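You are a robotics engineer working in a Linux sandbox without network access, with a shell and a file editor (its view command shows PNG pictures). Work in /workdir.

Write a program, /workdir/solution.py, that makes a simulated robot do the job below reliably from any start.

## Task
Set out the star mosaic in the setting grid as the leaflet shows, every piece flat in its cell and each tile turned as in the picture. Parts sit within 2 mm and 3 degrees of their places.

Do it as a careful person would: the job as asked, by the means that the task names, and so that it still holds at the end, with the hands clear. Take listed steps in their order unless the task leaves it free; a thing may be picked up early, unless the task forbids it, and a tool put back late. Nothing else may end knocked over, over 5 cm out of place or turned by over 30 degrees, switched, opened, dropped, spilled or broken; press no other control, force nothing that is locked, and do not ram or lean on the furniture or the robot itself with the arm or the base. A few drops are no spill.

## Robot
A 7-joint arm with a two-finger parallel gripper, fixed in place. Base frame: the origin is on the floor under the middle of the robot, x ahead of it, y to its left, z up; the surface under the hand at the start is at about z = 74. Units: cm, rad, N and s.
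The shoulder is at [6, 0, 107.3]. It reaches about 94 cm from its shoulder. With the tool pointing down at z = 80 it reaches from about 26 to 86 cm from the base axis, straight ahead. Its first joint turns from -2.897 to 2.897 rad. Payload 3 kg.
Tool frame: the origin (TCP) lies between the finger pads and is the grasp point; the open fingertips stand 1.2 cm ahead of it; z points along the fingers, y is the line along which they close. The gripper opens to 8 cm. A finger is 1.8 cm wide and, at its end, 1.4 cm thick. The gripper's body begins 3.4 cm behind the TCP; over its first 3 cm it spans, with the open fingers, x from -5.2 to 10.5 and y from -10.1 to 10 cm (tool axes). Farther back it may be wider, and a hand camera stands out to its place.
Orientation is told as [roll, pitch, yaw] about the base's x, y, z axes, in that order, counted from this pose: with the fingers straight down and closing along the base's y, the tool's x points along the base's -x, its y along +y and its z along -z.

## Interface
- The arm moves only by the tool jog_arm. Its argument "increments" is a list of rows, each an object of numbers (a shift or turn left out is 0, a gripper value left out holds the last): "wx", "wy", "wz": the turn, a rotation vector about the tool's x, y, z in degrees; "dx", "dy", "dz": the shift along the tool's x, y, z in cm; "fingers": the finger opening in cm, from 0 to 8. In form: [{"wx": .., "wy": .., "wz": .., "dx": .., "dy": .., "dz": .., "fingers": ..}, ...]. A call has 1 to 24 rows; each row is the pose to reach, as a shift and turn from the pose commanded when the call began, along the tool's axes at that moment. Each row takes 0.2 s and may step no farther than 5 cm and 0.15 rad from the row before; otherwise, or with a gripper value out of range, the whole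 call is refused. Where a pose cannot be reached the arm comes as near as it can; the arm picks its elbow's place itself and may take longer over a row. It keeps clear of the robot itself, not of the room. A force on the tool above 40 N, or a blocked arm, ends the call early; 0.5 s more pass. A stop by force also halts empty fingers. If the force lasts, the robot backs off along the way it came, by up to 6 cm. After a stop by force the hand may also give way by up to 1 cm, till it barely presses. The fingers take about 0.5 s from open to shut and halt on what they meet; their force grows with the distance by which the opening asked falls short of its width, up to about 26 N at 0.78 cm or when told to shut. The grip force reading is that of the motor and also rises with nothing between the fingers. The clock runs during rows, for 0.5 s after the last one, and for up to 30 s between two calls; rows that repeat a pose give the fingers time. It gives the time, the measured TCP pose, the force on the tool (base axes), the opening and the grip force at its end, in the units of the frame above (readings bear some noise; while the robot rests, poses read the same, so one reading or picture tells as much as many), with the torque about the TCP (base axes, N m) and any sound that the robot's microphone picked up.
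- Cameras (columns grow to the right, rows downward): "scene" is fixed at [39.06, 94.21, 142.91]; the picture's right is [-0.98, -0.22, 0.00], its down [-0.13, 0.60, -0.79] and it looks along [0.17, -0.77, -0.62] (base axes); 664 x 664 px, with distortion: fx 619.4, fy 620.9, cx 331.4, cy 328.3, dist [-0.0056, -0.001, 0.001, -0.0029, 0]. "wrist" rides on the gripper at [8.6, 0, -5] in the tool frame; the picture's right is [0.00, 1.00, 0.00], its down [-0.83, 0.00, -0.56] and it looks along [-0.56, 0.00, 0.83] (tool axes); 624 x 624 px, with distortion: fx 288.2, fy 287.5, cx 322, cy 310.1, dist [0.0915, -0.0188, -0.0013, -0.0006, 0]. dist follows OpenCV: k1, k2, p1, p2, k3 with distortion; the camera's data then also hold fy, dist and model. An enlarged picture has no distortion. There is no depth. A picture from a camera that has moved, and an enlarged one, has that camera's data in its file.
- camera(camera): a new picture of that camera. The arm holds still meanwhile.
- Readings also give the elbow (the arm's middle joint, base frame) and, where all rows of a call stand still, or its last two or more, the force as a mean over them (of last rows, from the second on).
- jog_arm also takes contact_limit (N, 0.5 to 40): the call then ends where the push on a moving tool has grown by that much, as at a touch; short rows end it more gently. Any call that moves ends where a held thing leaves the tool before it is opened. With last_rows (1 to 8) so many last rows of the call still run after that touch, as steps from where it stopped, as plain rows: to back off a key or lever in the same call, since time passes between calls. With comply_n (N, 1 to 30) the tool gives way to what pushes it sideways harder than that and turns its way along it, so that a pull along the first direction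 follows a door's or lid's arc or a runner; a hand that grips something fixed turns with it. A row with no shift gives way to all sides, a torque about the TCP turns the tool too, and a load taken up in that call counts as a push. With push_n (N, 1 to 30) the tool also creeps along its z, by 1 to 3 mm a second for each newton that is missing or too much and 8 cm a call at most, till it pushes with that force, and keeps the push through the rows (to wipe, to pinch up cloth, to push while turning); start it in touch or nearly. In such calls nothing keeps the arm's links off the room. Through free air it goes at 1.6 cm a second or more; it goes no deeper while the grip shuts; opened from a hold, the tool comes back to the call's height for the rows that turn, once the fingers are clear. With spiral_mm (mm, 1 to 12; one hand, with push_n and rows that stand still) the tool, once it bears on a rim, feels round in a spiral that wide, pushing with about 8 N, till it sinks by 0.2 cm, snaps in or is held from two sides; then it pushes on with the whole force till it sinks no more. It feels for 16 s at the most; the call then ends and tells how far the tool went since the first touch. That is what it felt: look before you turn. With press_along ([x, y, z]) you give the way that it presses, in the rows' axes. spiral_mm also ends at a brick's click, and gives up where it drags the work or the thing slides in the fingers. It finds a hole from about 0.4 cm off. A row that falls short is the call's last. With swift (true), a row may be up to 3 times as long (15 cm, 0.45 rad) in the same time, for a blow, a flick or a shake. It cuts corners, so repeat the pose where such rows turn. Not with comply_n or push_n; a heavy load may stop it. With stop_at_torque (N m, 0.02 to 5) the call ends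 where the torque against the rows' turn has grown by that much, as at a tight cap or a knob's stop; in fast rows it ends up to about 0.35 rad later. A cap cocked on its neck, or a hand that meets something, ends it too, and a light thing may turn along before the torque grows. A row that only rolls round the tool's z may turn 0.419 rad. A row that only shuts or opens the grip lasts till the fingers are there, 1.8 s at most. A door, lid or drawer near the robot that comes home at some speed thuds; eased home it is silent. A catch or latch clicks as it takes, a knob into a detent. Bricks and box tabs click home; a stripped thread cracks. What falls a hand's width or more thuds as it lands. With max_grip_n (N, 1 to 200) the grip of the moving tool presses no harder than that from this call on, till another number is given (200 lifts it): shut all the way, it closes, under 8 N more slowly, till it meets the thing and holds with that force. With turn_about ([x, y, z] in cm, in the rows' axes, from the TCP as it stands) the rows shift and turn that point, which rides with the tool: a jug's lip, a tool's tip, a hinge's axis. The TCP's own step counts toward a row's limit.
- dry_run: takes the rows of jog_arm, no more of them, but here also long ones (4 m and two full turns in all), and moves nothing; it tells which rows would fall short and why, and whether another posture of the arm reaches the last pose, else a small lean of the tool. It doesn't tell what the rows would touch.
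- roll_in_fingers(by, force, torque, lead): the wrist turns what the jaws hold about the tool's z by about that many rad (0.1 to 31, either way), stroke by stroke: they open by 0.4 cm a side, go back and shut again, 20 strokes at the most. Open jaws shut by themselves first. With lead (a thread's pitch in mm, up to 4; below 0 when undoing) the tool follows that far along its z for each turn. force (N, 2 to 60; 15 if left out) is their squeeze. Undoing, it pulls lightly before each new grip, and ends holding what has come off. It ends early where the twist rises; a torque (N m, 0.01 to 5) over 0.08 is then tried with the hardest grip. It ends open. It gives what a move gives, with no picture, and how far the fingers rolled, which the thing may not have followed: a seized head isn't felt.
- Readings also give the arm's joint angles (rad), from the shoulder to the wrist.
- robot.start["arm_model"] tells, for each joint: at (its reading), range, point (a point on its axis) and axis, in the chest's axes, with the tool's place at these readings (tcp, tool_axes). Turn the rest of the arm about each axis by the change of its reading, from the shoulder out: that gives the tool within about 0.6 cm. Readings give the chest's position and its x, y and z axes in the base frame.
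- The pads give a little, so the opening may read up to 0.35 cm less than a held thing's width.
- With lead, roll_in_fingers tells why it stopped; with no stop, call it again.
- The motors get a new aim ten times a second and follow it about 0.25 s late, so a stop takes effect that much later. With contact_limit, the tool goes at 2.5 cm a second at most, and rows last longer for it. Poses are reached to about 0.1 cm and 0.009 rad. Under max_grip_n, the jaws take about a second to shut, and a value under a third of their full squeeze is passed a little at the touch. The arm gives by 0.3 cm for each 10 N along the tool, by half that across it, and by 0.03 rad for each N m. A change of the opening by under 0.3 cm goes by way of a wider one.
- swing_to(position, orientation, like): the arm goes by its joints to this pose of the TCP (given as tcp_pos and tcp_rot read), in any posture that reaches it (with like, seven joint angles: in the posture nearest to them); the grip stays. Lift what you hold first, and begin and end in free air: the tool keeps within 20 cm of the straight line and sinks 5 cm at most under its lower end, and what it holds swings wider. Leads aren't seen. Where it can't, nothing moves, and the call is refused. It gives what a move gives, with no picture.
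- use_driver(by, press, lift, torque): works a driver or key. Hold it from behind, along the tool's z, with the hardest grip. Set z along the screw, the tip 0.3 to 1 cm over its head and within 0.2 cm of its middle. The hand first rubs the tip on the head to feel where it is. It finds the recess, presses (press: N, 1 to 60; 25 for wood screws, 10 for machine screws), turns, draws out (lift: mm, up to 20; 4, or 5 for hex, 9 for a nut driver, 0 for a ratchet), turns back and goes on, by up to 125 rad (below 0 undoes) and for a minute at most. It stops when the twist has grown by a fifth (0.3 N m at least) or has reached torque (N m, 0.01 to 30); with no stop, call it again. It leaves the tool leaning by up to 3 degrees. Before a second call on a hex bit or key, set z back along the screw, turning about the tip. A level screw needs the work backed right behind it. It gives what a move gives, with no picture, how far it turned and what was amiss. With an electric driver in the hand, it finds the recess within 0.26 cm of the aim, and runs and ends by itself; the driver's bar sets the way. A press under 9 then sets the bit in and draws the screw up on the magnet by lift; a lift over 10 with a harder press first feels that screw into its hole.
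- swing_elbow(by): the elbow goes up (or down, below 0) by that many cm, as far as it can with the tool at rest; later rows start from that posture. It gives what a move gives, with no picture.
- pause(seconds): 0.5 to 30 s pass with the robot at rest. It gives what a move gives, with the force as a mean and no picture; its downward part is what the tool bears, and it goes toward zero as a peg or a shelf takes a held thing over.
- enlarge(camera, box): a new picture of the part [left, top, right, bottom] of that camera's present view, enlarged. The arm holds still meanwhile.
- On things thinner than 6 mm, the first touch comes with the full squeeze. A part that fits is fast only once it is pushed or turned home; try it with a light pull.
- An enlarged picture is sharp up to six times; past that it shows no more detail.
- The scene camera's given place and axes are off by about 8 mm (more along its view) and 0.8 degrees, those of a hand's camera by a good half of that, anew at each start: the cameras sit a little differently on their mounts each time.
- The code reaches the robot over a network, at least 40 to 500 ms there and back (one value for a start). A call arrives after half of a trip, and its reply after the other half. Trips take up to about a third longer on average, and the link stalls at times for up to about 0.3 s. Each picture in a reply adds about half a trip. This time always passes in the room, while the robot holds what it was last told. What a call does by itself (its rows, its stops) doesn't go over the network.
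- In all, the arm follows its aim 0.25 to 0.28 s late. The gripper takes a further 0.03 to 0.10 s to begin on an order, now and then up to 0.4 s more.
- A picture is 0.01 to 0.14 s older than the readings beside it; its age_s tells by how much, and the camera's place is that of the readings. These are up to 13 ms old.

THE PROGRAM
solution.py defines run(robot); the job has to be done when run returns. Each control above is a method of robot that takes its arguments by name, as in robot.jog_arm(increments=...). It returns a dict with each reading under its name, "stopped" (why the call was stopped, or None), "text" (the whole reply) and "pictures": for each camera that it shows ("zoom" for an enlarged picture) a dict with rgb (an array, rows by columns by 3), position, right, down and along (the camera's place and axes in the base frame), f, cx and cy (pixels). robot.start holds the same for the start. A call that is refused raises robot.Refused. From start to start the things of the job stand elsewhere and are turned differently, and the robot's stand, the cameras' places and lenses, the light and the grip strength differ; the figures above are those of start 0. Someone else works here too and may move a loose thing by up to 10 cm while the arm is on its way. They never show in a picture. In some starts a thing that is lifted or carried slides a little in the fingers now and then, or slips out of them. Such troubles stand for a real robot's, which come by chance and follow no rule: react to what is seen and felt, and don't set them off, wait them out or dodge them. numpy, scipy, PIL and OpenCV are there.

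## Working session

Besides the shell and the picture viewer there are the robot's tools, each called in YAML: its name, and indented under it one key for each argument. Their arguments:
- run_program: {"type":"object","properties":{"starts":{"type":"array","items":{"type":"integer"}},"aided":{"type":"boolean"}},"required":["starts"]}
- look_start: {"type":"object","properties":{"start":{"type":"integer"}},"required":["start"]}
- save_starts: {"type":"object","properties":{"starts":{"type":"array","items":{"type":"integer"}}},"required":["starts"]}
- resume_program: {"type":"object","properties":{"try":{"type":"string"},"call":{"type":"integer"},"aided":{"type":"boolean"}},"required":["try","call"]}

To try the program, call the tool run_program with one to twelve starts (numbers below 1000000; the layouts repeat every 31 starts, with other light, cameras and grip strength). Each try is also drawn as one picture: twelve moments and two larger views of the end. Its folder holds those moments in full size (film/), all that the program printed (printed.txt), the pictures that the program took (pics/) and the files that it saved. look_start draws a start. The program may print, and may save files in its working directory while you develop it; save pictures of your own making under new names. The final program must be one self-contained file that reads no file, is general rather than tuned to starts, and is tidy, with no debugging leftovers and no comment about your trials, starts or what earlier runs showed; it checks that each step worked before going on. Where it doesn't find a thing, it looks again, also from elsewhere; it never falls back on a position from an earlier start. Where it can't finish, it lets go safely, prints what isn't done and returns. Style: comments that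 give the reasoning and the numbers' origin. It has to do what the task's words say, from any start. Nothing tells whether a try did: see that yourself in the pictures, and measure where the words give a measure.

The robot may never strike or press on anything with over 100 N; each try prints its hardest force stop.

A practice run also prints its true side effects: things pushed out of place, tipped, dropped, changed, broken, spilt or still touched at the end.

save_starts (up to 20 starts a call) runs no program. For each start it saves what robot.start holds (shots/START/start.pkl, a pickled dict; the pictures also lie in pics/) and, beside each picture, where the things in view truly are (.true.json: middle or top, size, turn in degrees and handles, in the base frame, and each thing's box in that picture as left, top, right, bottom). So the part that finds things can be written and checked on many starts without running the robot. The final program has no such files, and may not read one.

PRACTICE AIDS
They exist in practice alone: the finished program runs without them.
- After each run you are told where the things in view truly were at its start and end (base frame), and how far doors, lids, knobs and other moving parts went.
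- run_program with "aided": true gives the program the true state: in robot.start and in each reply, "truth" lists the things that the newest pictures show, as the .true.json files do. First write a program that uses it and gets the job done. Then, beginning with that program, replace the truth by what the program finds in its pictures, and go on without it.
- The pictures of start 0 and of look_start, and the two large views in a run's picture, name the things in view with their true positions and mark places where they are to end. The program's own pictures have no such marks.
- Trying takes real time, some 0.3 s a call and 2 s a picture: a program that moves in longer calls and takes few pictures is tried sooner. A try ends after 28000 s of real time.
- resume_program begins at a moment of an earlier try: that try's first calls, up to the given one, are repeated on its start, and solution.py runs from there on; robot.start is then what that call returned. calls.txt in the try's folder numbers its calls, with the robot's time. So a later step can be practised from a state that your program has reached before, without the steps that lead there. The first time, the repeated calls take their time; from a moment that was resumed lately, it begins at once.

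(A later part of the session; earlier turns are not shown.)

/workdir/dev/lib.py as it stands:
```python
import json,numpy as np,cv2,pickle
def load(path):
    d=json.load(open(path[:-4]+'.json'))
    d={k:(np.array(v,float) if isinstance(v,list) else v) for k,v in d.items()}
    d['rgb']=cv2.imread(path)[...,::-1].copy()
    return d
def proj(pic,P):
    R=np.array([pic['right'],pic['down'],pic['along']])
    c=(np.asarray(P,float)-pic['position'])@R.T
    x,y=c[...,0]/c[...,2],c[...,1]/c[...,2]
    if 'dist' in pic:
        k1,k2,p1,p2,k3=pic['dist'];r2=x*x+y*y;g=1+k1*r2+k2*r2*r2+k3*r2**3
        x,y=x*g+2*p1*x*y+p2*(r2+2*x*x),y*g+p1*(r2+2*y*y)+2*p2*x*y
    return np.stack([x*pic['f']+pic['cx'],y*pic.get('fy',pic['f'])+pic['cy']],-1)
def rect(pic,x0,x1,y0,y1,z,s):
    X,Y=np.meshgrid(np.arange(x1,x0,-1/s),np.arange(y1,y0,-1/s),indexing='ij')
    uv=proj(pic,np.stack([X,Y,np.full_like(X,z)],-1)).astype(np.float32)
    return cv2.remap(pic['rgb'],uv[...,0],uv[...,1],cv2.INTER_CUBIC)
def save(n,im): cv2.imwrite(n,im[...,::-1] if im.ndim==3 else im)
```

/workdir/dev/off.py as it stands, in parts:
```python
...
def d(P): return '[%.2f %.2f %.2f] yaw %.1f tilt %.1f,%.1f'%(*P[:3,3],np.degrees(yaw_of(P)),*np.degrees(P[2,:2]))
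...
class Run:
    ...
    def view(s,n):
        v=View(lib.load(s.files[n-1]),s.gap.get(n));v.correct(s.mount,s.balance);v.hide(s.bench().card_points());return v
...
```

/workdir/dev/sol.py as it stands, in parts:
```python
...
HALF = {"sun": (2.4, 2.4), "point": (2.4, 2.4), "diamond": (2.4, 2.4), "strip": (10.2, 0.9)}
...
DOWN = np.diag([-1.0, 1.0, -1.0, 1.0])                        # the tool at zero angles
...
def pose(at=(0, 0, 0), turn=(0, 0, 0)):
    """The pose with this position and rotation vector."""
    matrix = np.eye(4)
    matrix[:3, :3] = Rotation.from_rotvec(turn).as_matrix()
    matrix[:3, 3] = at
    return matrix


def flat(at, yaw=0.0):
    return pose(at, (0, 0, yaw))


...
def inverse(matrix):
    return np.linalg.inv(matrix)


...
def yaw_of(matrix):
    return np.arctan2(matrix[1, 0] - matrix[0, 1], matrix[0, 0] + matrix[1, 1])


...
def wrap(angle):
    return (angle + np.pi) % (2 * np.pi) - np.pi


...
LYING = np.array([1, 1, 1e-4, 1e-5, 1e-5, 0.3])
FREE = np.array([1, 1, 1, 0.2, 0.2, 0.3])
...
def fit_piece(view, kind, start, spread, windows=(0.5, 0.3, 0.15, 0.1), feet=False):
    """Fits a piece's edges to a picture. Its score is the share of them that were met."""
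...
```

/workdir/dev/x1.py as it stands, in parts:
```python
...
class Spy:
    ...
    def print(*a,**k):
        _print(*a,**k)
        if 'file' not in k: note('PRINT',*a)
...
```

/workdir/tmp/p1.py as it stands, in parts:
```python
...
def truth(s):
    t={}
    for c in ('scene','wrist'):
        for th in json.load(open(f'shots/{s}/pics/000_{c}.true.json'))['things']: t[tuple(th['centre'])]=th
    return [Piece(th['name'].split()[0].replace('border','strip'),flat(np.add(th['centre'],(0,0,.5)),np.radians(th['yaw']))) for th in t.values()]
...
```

run_program:
  starts: [2,3,7]
  aided: true

```text
start 2: the program ran to its end; ended at 323 s after 174 calls; force stops 0; side effects: none; picture: runs/009_start2/film.png
truly, at the start (base frame, cm): sun mosaic tile middle [48.5, 30.5, 74.5], turned -6.0 degrees; point mosaic tile middle [46.9, -11.8, 74.5], turned 82.0 degrees; point mosaic tile middle [64.7, 30.2, 74.5], turned 94.0 degrees; diamond mosaic tile middle [81.9, 37.7, 74.5], turned -89.0 degrees; border strip middle [66.0, 51.8, 74.5], turned -3.0 degrees; sun mosaic tile middle [62.7, -8.2, 74.5], turned 1.0 degrees; point mosaic tile middle [57.0, 41.1, 74.5], turned 101.0 degrees; point mosaic tile middle [55.0, -8.6, 74.5], turned 171.0 degrees; diamond mosaic tile middle [46.3, 18.3, 74.5], turned 32.0 degrees; border strip middle [72.8, 45.6, 74.5], turned 6.0 degrees; sun mosaic tile middle [80.9, 28.9, 74.5], turned 90.0 degrees; point mosaic tile middle [85.2, -7.7, 74.5], turned -177.0 degrees; point mosaic tile middle [54.8, -20.1, 74.5], turned 88.0 degrees; diamond mosaic tile middle [74.8, -9.4, 74.5], turned -103.0 degrees; border strip middle [57.0, -26.4, 74.5], turned -7.0 degrees; sun mosaic tile middle [81.8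, -18.7, 74.5], turned 122.0 degrees
truly, at the end (base frame, cm): point mosaic tile middle [46.9, -11.8, 74.5], turned 82.0 degrees; diamond mosaic tile middle [81.9, 37.7, 74.5], turned -89.0 degrees; border strip middle [66.0, 51.8, 74.5], turned -3.0 degrees; sun mosaic tile middle [62.8, -8.2, 74.5], turned 1.0 degrees; diamond mosaic tile middle [46.4, 18.4, 74.5], turned 32.0 degrees; border strip middle [72.8, 45.6, 74.5], turned 6.0 degrees; sun mosaic tile middle [80.9, 28.9, 74.5], turned 90.0 degrees; point mosaic tile middle [85.2, -7.7, 74.5], turned -177.0 degrees; point mosaic tile middle [54.8, -20.1, 74.5], turned 88.0 degrees; diamond mosaic tile middle [74.8, -9.4, 74.5], turned -103.0 degrees; border strip middle [57.0, -26.4, 74.5], turned -7.0 degrees; sun mosaic tile middle [81.8, -18.7, 74.5], turned 122.0 degrees; point mosaic tile middle [72.6, 36.8, 74.5], turned -95.0 degrees; point mosaic tile middle [73.7, -21.5, 74.5], turned -112.0 degrees; diamond mosaic tile middle [72.7, 28.7, 74.5], turned -3.0 degrees; border strip middle [71.5, -35.4, 74.5], turned 3.0 degrees
robot time 322.4 cpu 15 pics 45

start 3: the program ran to its end; ended at 61 s after 29 calls; force stops 1, the hardest at 40 N; side effects: none; picture: runs/009_start3/film.png
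truly, at the start (base frame, cm): sun mosaic tile middle [52.0, 39.6, 74.5], turned -12.0 degrees; point mosaic tile middle [49.0, -14.7, 74.5], turned 64.0 degrees; point mosaic tile middle [65.8, 28.5, 74.5], turned 88.0 degrees; diamond mosaic tile middle [85.3, 36.9, 74.5], turned -115.0 degrees; border strip middle [58.6, 52.6, 74.5], turned 6.0 degrees; sun mosaic tile middle [66.3, -11.6, 74.5], turned -6.0 degrees; point mosaic tile middle [62.9, 37.5, 74.5], turned 84.0 degrees; point mosaic tile middle [57.1, -13.4, 74.5], turned 178.0 degrees; diamond mosaic tile middle [47.3, 16.7, 74.5], turned -8.0 degrees; border strip middle [69.9, 44.2, 74.5], turned 2.0 degrees; sun mosaic tile middle [81.0, 28.5, 74.5], turned 86.0 degrees; point mosaic tile middle [80.4, -10.2, 74.5], turned -170.0 degrees; point mosaic tile middle [65.0, -18.6, 74.5], turned 89.0 degrees; diamond mosaic tile middle [73.2, -9.7, 74.5], turned -91.0 degrees; border strip middle [68.0, -24.5, 74.5], turned 0.0 degrees; sun mosaic tile middle [86.8, -19.7, 74.5], turned 108.0 degrees
truly, at the end (base frame, cm): sun mosaic tile middle [52.0, 39.6, 74.5], turned -12.0 degrees; point mosaic tile middle [49.0, -14.7, 74.5], turned 64.0 degrees; point mosaic tile middle [65.8, 28.5, 74.5], turned 88.0 degrees; diamond mosaic tile middle [85.3, 36.9, 74.5], turned -115.0 degrees; border strip middle [58.6, 52.6, 74.5], turned 6.0 degrees; point mosaic tile middle [62.9, 37.5, 74.5], turned 84.0 degrees; point mosaic tile middle [57.1, -13.4, 74.5], turned 178.0 degrees; diamond mosaic tile middle [47.3, 16.7, 74.5], turned -8.0 degrees; border strip middle [69.9, 44.2, 74.5], turned 2.0 degrees; sun mosaic tile middle [81.0, 28.5, 74.5], turned 86.0 degrees; point mosaic tile middle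 [80.4, -10.2, 74.5], turned -170.0 degrees; border strip middle [68.0, -24.5, 74.5], turned 0.0 degrees; sun mosaic tile middle [86.8, -19.7, 74.5], turned 108.0 degrees; point mosaic tile middle [71.6, 38.8, 74.5], turned -88.0 degrees; diamond mosaic tile middle [73.0, 30.3, 74.5], turned -20.0 degrees; border strip middle [61.8, -35.3, 74.5], turned -17.0 degrees
Traceback (most recent call last):
  File "solution.py", line 1316, in run
    try: _run(SPY)
         ~~~~^^^^^
  File "solution.py", line 1267, in run
    job.work()
    ~~~~~~~~^^
  File "solution.py", line 1321, in work
    self.set_up()
    ~~~~~~~~~~~^^
  File "solution.py", line 1293, in g
    r=f(self,*a,**k)
  File "solution.py", line 1055, in set_up
    heights.append(self.touch(tool, above, 2.5))
                   ~~~~~~~~~~^^^^^^^^^^^^^^^^^^
  File "solution.py", line 1293, in g
    r=f(self,*a,**k)
  File "solution.py", line 1102, in touch
    touched = self.arm.feel(raised(tool, -below))
  File "solution.py", line 716, in feel
    return self.follow(self.glide(self.aim, target, 0.15, eased=False), contact_limit=limit)
           ~~~~~~~~~~~^^^^^^^^^^^^^^^^^^^^^^^^^^^^^^^^^^^^^^^^^^^^^^^^^^^^^^^^^^^^^^^^^^^^^^
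  File "solution.py", line 707, in follow
    raise Setback(reply["stopped"] or "a pose was out of reach")
<run_path>.Setback: stopped in row 22: the force on the tool passed its limit at 40 N (the readings are from after the stop); the commanded pose is now the measured one

robot time 60.6 cpu 8 pics 8

start 7: the program ran to its end; ended at 315 s after 162 calls; force stops 0; side effects: none; picture: runs/009_start7/film.png
truly, at the start (base frame, cm): sun mosaic tile middle [57.0, 37.2, 74.5], turned 14.0 degrees; point mosaic tile middle [46.0, -7.2, 74.5], turned 79.0 degrees; point mosaic tile middle [64.9, 29.6, 74.5], turned 70.0 degrees; diamond mosaic tile middle [81.0, 41.6, 74.5], turned -61.0 degrees; border strip middle [63.2, 55.6, 74.5], turned -32.0 degrees; sun mosaic tile middle [66.2, -10.0, 74.5], turned 3.0 degrees; point mosaic tile middle [66.7, 36.8, 74.5], turned 94.0 degrees; point mosaic tile middle [58.9, -11.3, 74.5], turned 177.0 degrees; diamond mosaic tile middle [54.0, 29.2, 74.5], turned 10.0 degrees; border strip middle [65.6, 45.2, 74.5], turned 5.0 degrees; sun mosaic tile middle [82.4, 28.5, 74.5], turned 95.0 degrees; point mosaic tile middle [82.6, -7.9, 74.5], turned -178.0 degrees; point mosaic tile middle [64.7, -18.4, 74.5], turned 92.0 degrees; diamond mosaic tile middle [73.4, -8.5, 74.5], turned -99.0 degrees; border strip middle [64.7, -25.1, 74.5], turned 9.0 degrees; sun mosaic tile middle [90.1, -18.1, 74.5], turned 61.0 degrees
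truly, at the end (base frame, cm): sun mosaic tile middle [57.0, 37.2, 74.5], turned 14.0 degrees; point mosaic tile middle [45.9, -7.2, 74.5], turned 79.0 degrees; point mosaic tile middle [64.9, 29.6, 74.5], turned 70.0 degrees; diamond mosaic tile middle [81.0, 41.6, 74.5], turned -61.0 degrees; border strip middle [63.2, 55.6, 74.5], turned -32.0 degrees; sun mosaic tile middle [66.0, -10.2, 74.5], turned 3.0 degrees; point mosaic tile middle [66.7, 36.8, 74.5], turned 94.0 degrees; point mosaic tile middle [58.9, -11.3, 74.5], turned 177.0 degrees; diamond mosaic tile middle [54.0, 29.2, 74.5], turned 10.0 degrees; border strip middle [65.6, 45.2, 74.5], turned 5.0 degrees; sun mosaic tile middle [82.4, 28.5, 74.5], turned 95.0 degrees; point mosaic tile middle [82.6, -7.9, 74.5], turned -178.0 degrees; point mosaic tile middle [64.7, -18.4, 74.5], turned 92.0 degrees; diamond mosaic tile middle [73.4, -8.5, 74.5], turned -99.0 degrees; border strip middle [64.6, -25.1, 74.5], turned 9.0 degrees; sun mosaic tile middle [90.1, -18.1, 74.5], turned 61.0 degrees
robot time 314.7 cpu 16 pics 41
```

```bash
cd /workdir; python3 - <<'E'
import pickle
log=pickle.load(open('runs/009_start3/log.pkl','rb'))
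for e in [e for e in log if e[0]=='call'][-4:]:
    k=e[2];r=e[3]
    print(e[1],len(k.get('increments',[])),k['increments'][0],k['increments'][-1],{a:b for a,b in k.items() if a!='increments'});print(r['text'][:700]);print()
E
cat runs/009_start3/trace.txt; tail -5 runs/009_start3/calls.txt
```

```text
jog_arm 24 {'dx': -0.01574520016336578, 'dy': -0.014077004030358609, 'dz': 0.03383749462791741, 'wx': 0.0, 'wy': 0.0, 'wz': 0.4767028584229089, 'fingers': 0.0} {'dx': -4.631098873585124, 'dy': -4.140436249268081, 'dz': 9.952543100774605, 'wx': 0.0, 'wy': 0.0, 'wz': 140.21149606038796} {}
time: 52.4
tcp_pos: [66.34, 11.65, 83.52]
tcp_rot: [0.002, 0.0, 0.454]
wrist_force: [0.0, -0.9, 0.5]
torque: [0.0, 0.0, 0.05]
finger_gap: 0.03
grip_force: 23.2
joint angles: [0.562, 0.578, -0.38, 1.96, 0.339, 0.667, -0.485]
elbow: [27.64, 9.9, 129.81]
joints allow a turn about the tool's z of: [2.967, -4.014]
chest position: [0.0, 0.0, 107.31]
chest axes: [[1.0, 0.0, 0.0], [0.0, 1.0, 0.0], [0.0, 0.0, 1.0]]

jog_arm 8 {'dx': 0.03622699787533179, 'dy': 0.2449390312446731, 'dz': 0.39669062851032777, 'wx': 0.0, 'wy': 0.0, 'wz': 5.58858031895787, 'fingers': 0.0} {'dx': 0.1683141825060943, 'dy': 1.138010744076901, 'dz': 1.843063537180484, 'wx': 0.0, 'wy': 0.0, 'wz': 25.965091863034804} {}
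time: 54.6
tcp_pos: [65.61, 12.63, 81.64]
tcp_rot: [0.004, 0.0, -0.002]
wrist_force: [-0.1, 0.1, 0.9]
torque: [-0.02, 0.01, -0.01]
finger_gap: 0.03
grip_force: 22.8
joint angles: [0.661, 0.628, -0.459, 1.969, 0.454, 0.644, -0.089]
elbow: [27.63, 12.18, 128.57]
joints allow a turn about the tool's z of: [2.443, -4.363]
chest position: [0.0, 0.0, 107.31]
chest axes: [[1.0, 0.0, 0.0], [0.0, 1.0, 0.0], [0.0, 0.0, 1.0]]

jog_arm 2 {'dx': -1.4210854715202004e-14, 'dy': -1.7763568394002505e-15, 'dz': 1.25, 'wx': 0.0, 'wy': 0.0, 'wz': -3.181599722655119e-15, 'fingers': 0.0} {'dx': -1.4210854715202004e-14, 'dy': -1.7763568394002505e-15, 'dz': 2.5, 'wx': 0.0, 'wy': 0.0, 'wz': -6.3621543182617105e-15} {}
time: 55.6
tcp_pos: [65.64, 12.51, 79.14]
tcp_rot: [0.005, 0.0, 0.0]
wrist_force: [0.1, 0.4, 0.2]
torque: [0.01, 0.01, 0.04]
finger_gap: 0.03
grip_force: 23.1
joint angles: [0.634, 0.679, -0.426, 1.953, 0.48, 0.607, -0.108]
elbow: [28.77, 12.22, 127.42]
joints allow a turn about the tool's z of: [2.443, -4.363]
chest position: [0.0, 0.0, 107.31]
chest axes: [[1.0, 0.0, 0.0], [0.0, 1.0, 0.0], [0.0, 0.0, 1.0]]

jog_arm 24 {'dx': -1.4210854715202004e-14, 'dy': -1.7763568394002505e-15, 'dz': 0.1470588235294059, 'wx': 0.0, 'wy': 0.0, 'wz': -1.0451270485271565e-18} {'dx': -1.4210854715202004e-14, 'dy': -1.7763568394002505e-15, 'dz': 3.529411764705884, 'wx': 0.0, 'wy': 0.0, 'wz': -1.0451270485271565e-18} {'contact_limit': 3.0}
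time: 60.6
tcp_pos: [65.6, 12.53, 76.04]
tcp_rot: [0.005, 0.0, 0.0]
wrist_force: [0.7, -0.8, 1.8]
torque: [-0.02, 0.03, 0.0]
finger_gap: 0.04
grip_force: 0.4
joint angles: [0.604, 0.744, -0.386, 1.932, 0.508, 0.562, -0.126]
elbow: [30.22, 12.72, 125.46]
joints allow a turn about the tool's z of: [2.443, -4.363]
chest position: [0.0, 0.0, 107.31]
chest axes: [[1.0, 0.0, 0.0], [0.0, 1.0, 0.0], [0.0, 0.0, 1.0]]
stops so far: 1, the hardest at 40 N
stopped in row 22: the force on the tool passed its limit at 40 N (the readings are from after the stop); the commanded pose is now the measured one

25 43.5 s camera
26 52.4 s jog_arm
27 54.6 s jog_arm
28 55.6 s jog_arm
29 60.6 s jog_arm
```

```bash
cd /workdir; cat > tmp/e2.py <<'E'
import sys;sys.path.insert(0,'/workdir/dev')
from off import *
for name in ('009_start2','009_start7'):
  r=Run(name);print(name,d(r.grid),r.mount[:3,3])
  xs=[e for e in r.log if e[0]=='x']
  for kind in HALF:
    rows=[]
    for _,what,n,k,P in xs:
        if k!=kind: continue
        v=r.view(n)
        if what=='hover':
            f=fit_piece(v,kind,P,LYING,feet=kind=='strip');f2=fit_piece(v,kind,f.pose,FREE,feet=kind=='strip')
            rows.append((v,f,f2))
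    c=np.mean([f.pose[:3,3] for v,f,f2 in rows],0)
    print(kind,c,min(r.truth[n],key=lambda t:np.linalg.norm(t.pose[:3,3]-c)).pose[:2,3])
    for v,f,f2 in rows:
        T=v.tool@DOWN
        print('   hover yaw %4.0f %.2f err(tool)'%(np.degrees(yaw_of(T)),f.score),T[:3,:3].T@(f.pose[:3,3]-c),'yaw %.2f'%np.degrees(yaw_of(f.pose)),' free %.2f'%f2.score,T[:3,:3].T@(f2.pose[:3,3]-c),np.degrees((inverse(T)@f2.pose)[:2,2]).round(1))
    ref=flat(c,yaw_of(rows[0][1].pose))
    for _,what,n,k,P in xs:
        if k!=kind or what=='hover': continue
        v=r.view(n);T=v.tool@DOWN
        if what=='open': start=ref
        if what=='up': start=v.tool@held
        f=fit_piece(v,kind,start,LYING);f2=fit_piece(v,kind,f.pose,FREE);f3=fit_piece(v,kind,f.pose,FREE,feet=True)
        if what=='shut': held=inverse(v.tool)@f.pose
        g=lambda f:'%.2f %s %.1f %s'%(f.score,(inverse(T)@f.pose)[:3,3].round(2),np.degrees(wrap(4*yaw_of(inverse(T)@f.pose))/4),np.degrees((inverse(T)@f.pose)[:2,2]).round(1))
        print('   %5s'%what,'pred',(inverse(T)@start)[:3,3].round(2),'| lying',g(f),'| free',g(f2),'| feet',g(f3))
E
python3 tmp/e2.py
```

```text
009_start2 [68.19 10.00 74.82] yaw 0.0 tilt 0.0,0.0 [-0.388 -0.316  0.515]
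sun [62.631 -8.172 75.02 ] [62.8 -8.2]
   hover yaw  -89 0.87 err(tool) [-0.038 -0.092 -0.   ] yaw -178.74  free 0.99 [-0.153 -0.08   0.161] [ 0.1 -0.3]
   hover yaw    1 0.77 err(tool) [-0.036 -0.033 -0.   ] yaw -178.36  free 1.00 [-0.213 -0.046  0.196] [-0.5  0.2]
   hover yaw   91 0.96 err(tool) [-0.037 -0.079 -0.   ] yaw -179.41  free 0.97 [-0.077 -0.08   0.047] [-0.4  0.2]
   hover yaw -179 0.82 err(tool) [-0.049 -0.031  0.   ] yaw -179.51  free 1.00 [-0.187 -0.057  0.169] [0.  0.2]
    open pred [ 0.13  0.03 -0.82] | lying 0.59 [ 0.11 -0.   -0.82] -0.9 [ 0.1 -0. ] | free 0.92 [-0.03 -0.04 -0.7 ] -0.1 [-0.  -0.1] | feet 0.89 [-0.02 -0.05 -0.71] -0.1 [-0.  -0.2]
    shut pred [ 0.12  0.03 -0.82] | lying 0.51 [ 0.11 -0.02 -0.82] -1.1 [ 0.1 -0. ] | free 0.93 [-0.02 -0.06 -0.71] -0.2 [-0.1 -0.1] | feet 0.90 [ 0.03 -0.06 -0.74] -0.3 [-0.3 -0.2]
      up pred [ 0.11 -0.02 -0.82] | lying 0.48 [ 0.06  0.03 -0.82] -2.3 [ 0.1 -0. ] | free 0.84 [-0.35 -0.01 -0.53] -0.6 [ 0.4 -0.2] | feet 0.83 [ 0.01 -0.02 -0.75] -1.3 [-0.7 -0. ]
    open pred [-0.01  0.13 -0.87] | lying 0.74 [-0.01  0.02 -0.87] -1.3 [0.1 0.2] | free 0.90 [-0.18  0.01 -0.81] -0.1 [-1.3 -0.2] | feet 0.83 [-0.16  0.02 -0.8 ] -0.4 [-0.7 -0.1]
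    shut pred [-0.09  0.14 -0.87] | lying 0.50 [-0.07 -0.13 -0.87] -1.2 [0.1 0.2] | free 0.88 [-0.21 -0.08 -0.73] -0.7 [-0.6  0.3] | feet 0.80 [-0.21 -0.08 -0.73] -0.7 [-0.6  0.4]
      up pred [-0.07 -0.13 -0.87] | lying 0.59 [-0.06 -0.15 -0.87] -2.5 [0.1 0.2] | free 0.87 [-0.19 -0.08 -0.75] -0.4 [-0.6  0.1] | feet 0.74 [ 0.04 -0.1  -0.9 ] -0.1 [-1.6 -0.2]
point [ 46.817 -11.777  75.02 ] [ 46.9 -11.8]
   hover yaw  -98 0.70 err(tool) [-0.037 -0.018  0.   ] yaw -97.56  free 0.96 [-0.216 -0.044  0.2  ] [-0.7  0.9]
   hover yaw   -8 0.76 err(tool) [-0.051 -0.095  0.   ] yaw -97.81  free 1.00 [-0.214 -0.068  0.217] [-0.3 -0.7]
   hover yaw   82 0.97 err(tool) [ 0.012 -0.061  0.   ] yaw -97.86  free 0.98 [-0.069 -0.082  0.12 ] [ 0.  -0.4]
   hover yaw  173 0.78 err(tool) [-0.008 -0.046  0.   ] yaw -97.87  free 1.00 [-0.201 -0.095  0.181] [-0.3 -0.1]
    open pred [ 0.   -0.07 -0.91] | lying 0.62 [-0.03 -0.06 -0.91] -0.0 [0.  0.2] | free 0.88 [-0.29 -0.11 -0.74] -0.7 [-0.8  0.9] | feet 0.95 [-0.16 -0.14 -0.78] -0.2 [-0.1  0.3]
    shut pred [-0.   -0.13 -0.89] | lying 0.61 [-0.14  0.11 -0.89] -0.1 [0.  0.2] | free 0.92 [-0.41 -0.04 -0.64] -1.6 [-0.3  1.6] | feet 0.80 [ 0.14  0.03 -1.01] -4.3 [-2.5  2.9]
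      up pred [-0.14  0.11 -0.89] | lying 0.66 [-0.14  0.12 -0.89] -0.1 [0.  0.2] | free 0.84 [-0.18  0.02 -0.81] -1.9 [-1.1  1.3] | feet 0.87 [ 0.05  0.04 -0.97] -2.0 [-2.   0.9]
    open pred [ 0.06  0.06 -0.79] | lying 0.72 [ 0.06 -0.1  -0.79] -0.6 [0.  0.1] | free 0.99 [-0.16 -0.06 -0.63] -0.2 [-0.5 -0.2] | feet 0.93 [-0.08 -0.04 -0.66] -0.7 [-0.   0.2]
    shut pred [ 0.04  0.05 -0.78] | lying 0.67 [ 0.03 -0.15 -0.78] -0.8 [0.  0.1] | free 0.88 [-0.28 -0.12 -0.56] -0.6 [-0.2  0.1] | feet 0.90 [-0.01 -0.08 -0.7 ] -0.1 [-0.6 -0.1]
      up pred [ 0.03 -0.15 -0.78] | lying 0.58 [-0.04 -0.22 -0.78] -0.7 [0.  0.1] | free 0.89 [-0.28 -0.12 -0.56] -0.5 [-0.2  0. ] | feet 0.90 [ 0.02 -0.11 -0.74] 1.0 [-1.3 -0.8]
diamond [46.295 18.298 75.02 ] [46.4 18.4]
   hover yaw  -58 0.66 err(tool) [-0.058 -0.059  0.   ] yaw 30.91  free 1.00 [-0.198 -0.064  0.183] [-0.7  0.1]
   hover yaw   32 0.67 err(tool) [-0.091 -0.044 -0.   ] yaw 32.38  free 1.00 [-0.193 -0.042  0.162] [-0.8 -0.2]
   hover yaw  122 0.61 err(tool) [-0.083 -0.066  0.   ] yaw 32.50  free 0.99 [-0.159 -0.064  0.146] [-0.8  0.3]
   hover yaw -148 0.59 err(tool) [-0.084 -0.068  0.   ] yaw 31.56  free 1.00 [-0.197 -0.087  0.183] [-0.6  0.1]
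    open pred [-0.09  0.02 -0.85] | lying 0.38 [-0.11 -0.04 -0.85] -1.9 [-0.1 -0.1] | free 0.74 [-0.31 -0.05 -0.72] 0.1 [-0.9 -0.4] | feet 0.72 [-0.33 -0.04 -0.71] 0.1 [-1.  -0.2]
    shut pred [-0.08  0.03 -0.83] | lying 0.35 [-0.09 -0.07 -0.83] -1.5 [-0.1 -0.1] | free 0.75 [-0.41 -0.1  -0.61] -0.3 [-1.1  1.2] | feet 0.81 [-0.4  -0.1  -0.62] -0.4 [-1.1  1.1]
      up pred [-0.09 -0.07 -0.83] | lying 0.38 [-0.1  -0.07 -0.83] 1.8 [-0.1 -0.1] | free 0.74 [-0.4  -0.1  -0.62] -0.2 [-1.2  1.2] | feet 0.56 [-0.05 -0.06 -0.85] 0.8 [-1.6 -0.7]
    open pred [-0.06 -0.12 -0.86] | lying 0.37 [-0.06 -0.22 -0.86] -2.1 [-0. -0.] | free 0.70 [-0.3  -0.22 -0.71] 0.1 [-1.1 -0.4] | feet 0.70 [-0.26 -0.22 -0.71] 0.1 [-0.6 -0.2]
    shut pred [-0.07 -0.09 -0.82] | lying 0.36 [-0.09 -0.07 -0.82] -1.0 [-0.  -0.2] | free 0.80 [-0.36 -0.09 -0.65] -0.6 [-0.8 -0.1] | feet 0.63 [ 0.12 -0.04 -0.94] 0.8 [-3.9 -2.1]
      up pred [-0.09 -0.07 -0.82] | lying 0.44 [-0.09 -0.07 -0.82] 1.2 [-0.  -0.2] | free 0.83 [-0.33 -0.09 -0.67] -0.7 [-0.9  0.4] | feet 0.58 [-0.07 -0.06 -0.83] 0.2 [-1.2 -0.4]
strip [ 56.947 -26.52   75.02 ] [ 56.9 -26.4]
   hover yaw   -7 0.61 err(tool) [0. 0. 0.] yaw 173.43  free 0.89 [-0.023 -0.021 -0.108] [-1.5  0.5]
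    open pred [ 0.88 -0.1  -0.84] | lying 0.66 [ 0.67 -0.07 -0.84] 0.4 [-0.2  0.2] | free 0.96 [ 0.69 -0.09 -0.68] 0.3 [-0.5 -0.1] | feet 0.96 [ 0.69 -0.09 -0.68] 0.3 [-0.5 -0.1]
    shut pred [ 0.87 -0.09 -0.85] | lying 0.68 [ 0.68 -0.07 -0.85] 0.4 [-0.2  0.2] | free 0.99 [ 0.68 -0.09 -0.72] 0.3 [-0.7  0.2] | feet 0.99 [ 0.68 -0.09 -0.72] 0.3 [-0.7  0.2]
      up pred [ 0.68 -0.07 -0.85] | lying 0.63 [ 0.67 -0.07 -0.85] 0.4 [-0.2  0.2] | free 0.98 [ 0.69 -0.09 -0.71] 0.3 [-0.6  0. ] | feet 0.98 [ 0.69 -0.09 -0.71] 0.3 [-0.6  0. ]
009_start7 [68.25 10.07 74.83] yaw 0.0 tilt 0.0,0.0 [ 0.489  0.118 -0.455]
sun [ 66.261 -10.006  75.035] [ 66.  -10.2]
   hover yaw  -87 0.97 err(tool) [ 0.071  0.001 -0.   ] yaw -177.08  free 1.00 [0.058 0.    0.005] [1.5 0.4]
   hover yaw    3 0.99 err(tool) [0.019 0.024 0.   ] yaw -176.68  free 1.00 [-0.011  0.027  0.035] [0.5 0.4]
   hover yaw   93 0.96 err(tool) [0.041 0.003 0.   ] yaw -177.04  free 0.99 [ 0.095 -0.004 -0.076] [0.3 0.3]
   hover yaw -177 0.99 err(tool) [ 0.017 -0.005  0.   ] yaw -177.18  free 1.00 [ 0.018 -0.006 -0.01 ] [ 0.4 -0. ]
    open pred [-0.16 -0.1  -0.84] | lying 0.90 [-0.13 -0.07 -0.84] -0.1 [-0.   0.1] | free 0.95 [-0.06 -0.08 -0.9 ] -0.0 [ 0.6 -0.4] | feet 0.89 [-0.03 -0.09 -0.91] 0.1 [ 0.8 -0.2]
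    shut pred [-0.16 -0.08 -0.85] | lying 0.85 [-0.13  0.03 -0.85] -0.3 [-0. -0.] | free 0.82 [-0.24  0.06 -0.78] -0.1 [ 1.1 -0.6] | feet 0.82 [ 0.07  0.03 -1.02] -1.1 [-0.2 -0.1]
      up pred [-0.13  0.03 -0.85] | lying 0.83 [-0.12  0.04 -0.85] -0.4 [-0. -0.] | free 0.89 [-0.15  0.04 -0.85] -0.2 [ 0.7 -0.7] | feet 0.97 [-0.05  0.02 -0.91] -0.1 [ 0.2 -0.7]
    open pred [ 0.12 -0.17 -0.81] | lying 0.74 [ 0.03 -0.21 -0.81] -0.3 [ 0.1 -0. ] | free 0.91 [ 0.12 -0.22 -0.87] 0.1 [ 0.5 -0.7] | feet 0.85 [ 0.12 -0.22 -0.88] 0.1 [ 0.5 -0.7]
    shut pred [ 0.12 -0.15 -0.82] | lying 0.77 [ 0.05  0.01 -0.82] -0.3 [ 0.1 -0.1] | free 0.92 [ 0.11 -0.   -0.88] 0.2 [ 0.4 -1. ] | feet 0.83 [ 0.13 -0.   -0.9 ] 0.2 [ 0.3 -1.1]
      up pred [ 0.05  0.01 -0.82] | lying 0.81 [ 0.06  0.02 -0.82] -0.3 [ 0.1 -0.1] | free 0.92 [ 0.2  -0.   -0.93] 0.3 [-0.3 -0.7] | feet 0.92 [ 0.25 -0.01 -0.97] 0.4 [-0.4 -0.6]
point [46.033 -7.147 75.035] [45.9 -7.2]
   hover yaw -101 0.80 err(tool) [0.022 0.001 0.   ] yaw -100.95  free 0.91 [-0.01  0.01  0.05] [0.2 1. ]
   hover yaw  -11 0.76 err(tool) [-0.008 -0.007 -0.   ] yaw -100.85  free 0.85 [-0.059 -0.01   0.073] [ 0.7 -0.7]
   hover yaw   79 0.96 err(tool) [ 0.025 -0.012 -0.   ] yaw -101.18  free 1.00 [ 0.056 -0.018 -0.019] [ 0.8 -0.4]
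   hover yaw  169 1.00 err(tool) [ 0.006 -0.003  0.   ] yaw -100.81  free 1.00 [-0.008  0.001  0.024] [0.4 0.4]
    open pred [-0.03  0.02 -0.86] | lying 0.93 [ 0.02  0.02 -0.86] -0.4 [ 0.  -0.1] | free 0.87 [-0.    0.03 -0.85] -0.3 [-0.3  0.4] | feet 0.82 [ 0.06  0.02 -0.86] -0.2 [ 0.4 -0.1]
    shut pred [-0.04  0.08 -0.84] | lying 0.75 [-0.02  0.06 -0.84] -0.3 [ 0. -0.] | free 0.93 [-0.15  0.06 -0.74] -0.2 [0.7 0.3] | feet 0.83 [ 0.42  0.07 -1.18] -3.8 [-2.   3.1]
      up pred [-0.02  0.06 -0.84] | lying 0.72 [-0.03  0.07 -0.84] -0.3 [ 0. -0.] | free 0.76 [-0.18  0.09 -0.74] 0.2 [ 1.2 -0. ] | feet 0.85 [ 0.37  0.1  -1.16] -1.9 [-1.4  1.2]
    open pred [-0.   -0.02 -0.86] | lying 0.91 [ 0.1   0.01 -0.86] 0.5 [ 0.1 -0. ] | free 0.96 [ 0.11  0.01 -0.87] 0.3 [ 0.6 -0.1] | feet 0.87 [ 0.11  0.01 -0.88] 0.3 [ 0.6 -0.1]
    shut pred [-0.01 -0.01 -0.87] | lying 0.95 [ 0.08  0.   -0.87] 0.5 [ 0.1 -0. ] | free 0.97 [ 0.09 -0.   -0.88] 0.3 [ 0.6 -0.3] | feet 0.91 [ 0.25 -0.03 -1.  ] 0.6 [-0.1 -0.1]
      up pred [ 0.08  0.   -0.87] | lying 0.87 [ 0.09  0.   -0.87] 0.4 [ 0.1 -0. ] | free 0.92 [ 0.11 -0.02 -0.9 ] 0.3 [ 0.5 -0.2] | feet 0.90 [ 0.24 -0.02 -0.99] 0.4 [ 0.1 -0. ]
diamond [54.061 29.209 75.035] [54.  29.2]
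   hover yaw    9 1.00 err(tool) [ 0.029 -0.003  0.   ] yaw 9.51  free 1.00 [-0.044  0.001  0.098] [ 0.2 -0.1]
   hover yaw   99 1.00 err(tool) [0.018 0.006 0.   ] yaw 9.84  free 1.00 [ 0.03   0.006 -0.018] [0.1 0. ]
   hover yaw -171 1.00 err(tool) [0.023 0.015 0.   ] yaw 9.34  free 1.00 [-0.026  0.017  0.066] [ 0.1 -0.1]
    open pred [ 0.03 -0.03 -0.81] | lying 0.71 [ 0.02 -0.01 -0.81] -0.2 [0.  0.1] | free 0.63 [-0.   -0.01 -0.79] -0.3 [-0.1  0.3] | feet 0.72 [ 0.01 -0.01 -0.8 ] -0.2 [0.  0.4]
    shut pred [ 0.03 -0.03 -0.81] | lying 0.77 [ 0.04  0.   -0.81] -0.1 [0.  0.1] | free 0.65 [-0.02  0.02 -0.77] -0.1 [-0.1  0.3] | feet 0.75 [ 0.02  0.01 -0.76] 0.3 [-1.2 -0.3]
      up pred [ 0.04  0.   -0.81] | lying 0.59 [ 0.02  0.03 -0.81] 0.2 [0.  0.1] | free 0.82 [ 0.05  0.01 -0.77] 1.1 [-1.7 -1. ] | feet 0.80 [ 0.37 -0.02 -1.01] 0.4 [-4.  -0.4]
    open pred [-0.03  0.01 -0.84] | lying 0.86 [-0.02 -0.02 -0.84] -0.0 [ 0. -0.] | free 0.83 [ 0.01 -0.02 -0.86] 0.3 [-0.1 -0.2] | feet 0.78 [ 0.01 -0.02 -0.86] 0.2 [-0.1 -0.3]
    shut pred [-0.04  0.01 -0.83] | lying 0.86 [-0.02  0.   -0.83] 0.1 [ 0. -0.] | free 0.85 [-0.04  0.01 -0.82] 0.6 [ 0.2 -0.5] | feet 0.87 [-0.09  0.01 -0.78] 0.9 [ 0.4 -0.8]
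      up pred [-0.02  0.   -0.83] | lying 0.83 [-0.03  0.01 -0.83] 0.0 [ 0. -0.] | free 0.83 [-0.02  0.01 -0.83] 0.5 [ 0.1 -0.5] | feet 0.56 [ 0.47 -0.07 -1.22] -0.2 [-2.5  0.3]
strip [ 64.836 -25.05   75.035] [ 64.6 -25.2]
   hover yaw    9 0.70 err(tool) [0. 0. 0.] yaw 8.88  free 0.95 [-0.001 -0.002 -0.139] [0.5 0.2]
    open pred [ 1.25  0.05 -0.8 ] | lying 0.78 [ 1.33  0.03 -0.8 ] 0.0 [0.1 0. ] | free 0.78 [ 1.33  0.05 -1.01] 0.0 [ 0.2 -0. ] | feet 0.78 [ 1.33  0.05 -1.01] 0.0 [ 0.2 -0. ]
    shut pred [ 1.25  0.05 -0.79] | lying 0.82 [ 1.33 -0.01 -0.79] 0.1 [0.1 0. ] | free 0.89 [ 1.33  0.   -1.04] 0.1 [-0. -0.] | feet 0.89 [ 1.33  0.   -1.04] 0.1 [-0. -0.]
      up pred [ 1.33 -0.01 -0.79] | lying 0.90 [ 1.31  0.02 -0.79] 0.1 [0.1 0. ] | free 0.88 [ 1.33  0.   -1.  ] 0.0 [-0.  0.] | feet 0.88 [ 1.33  0.   -1.  ] 0.0 [-0.  0.]
```

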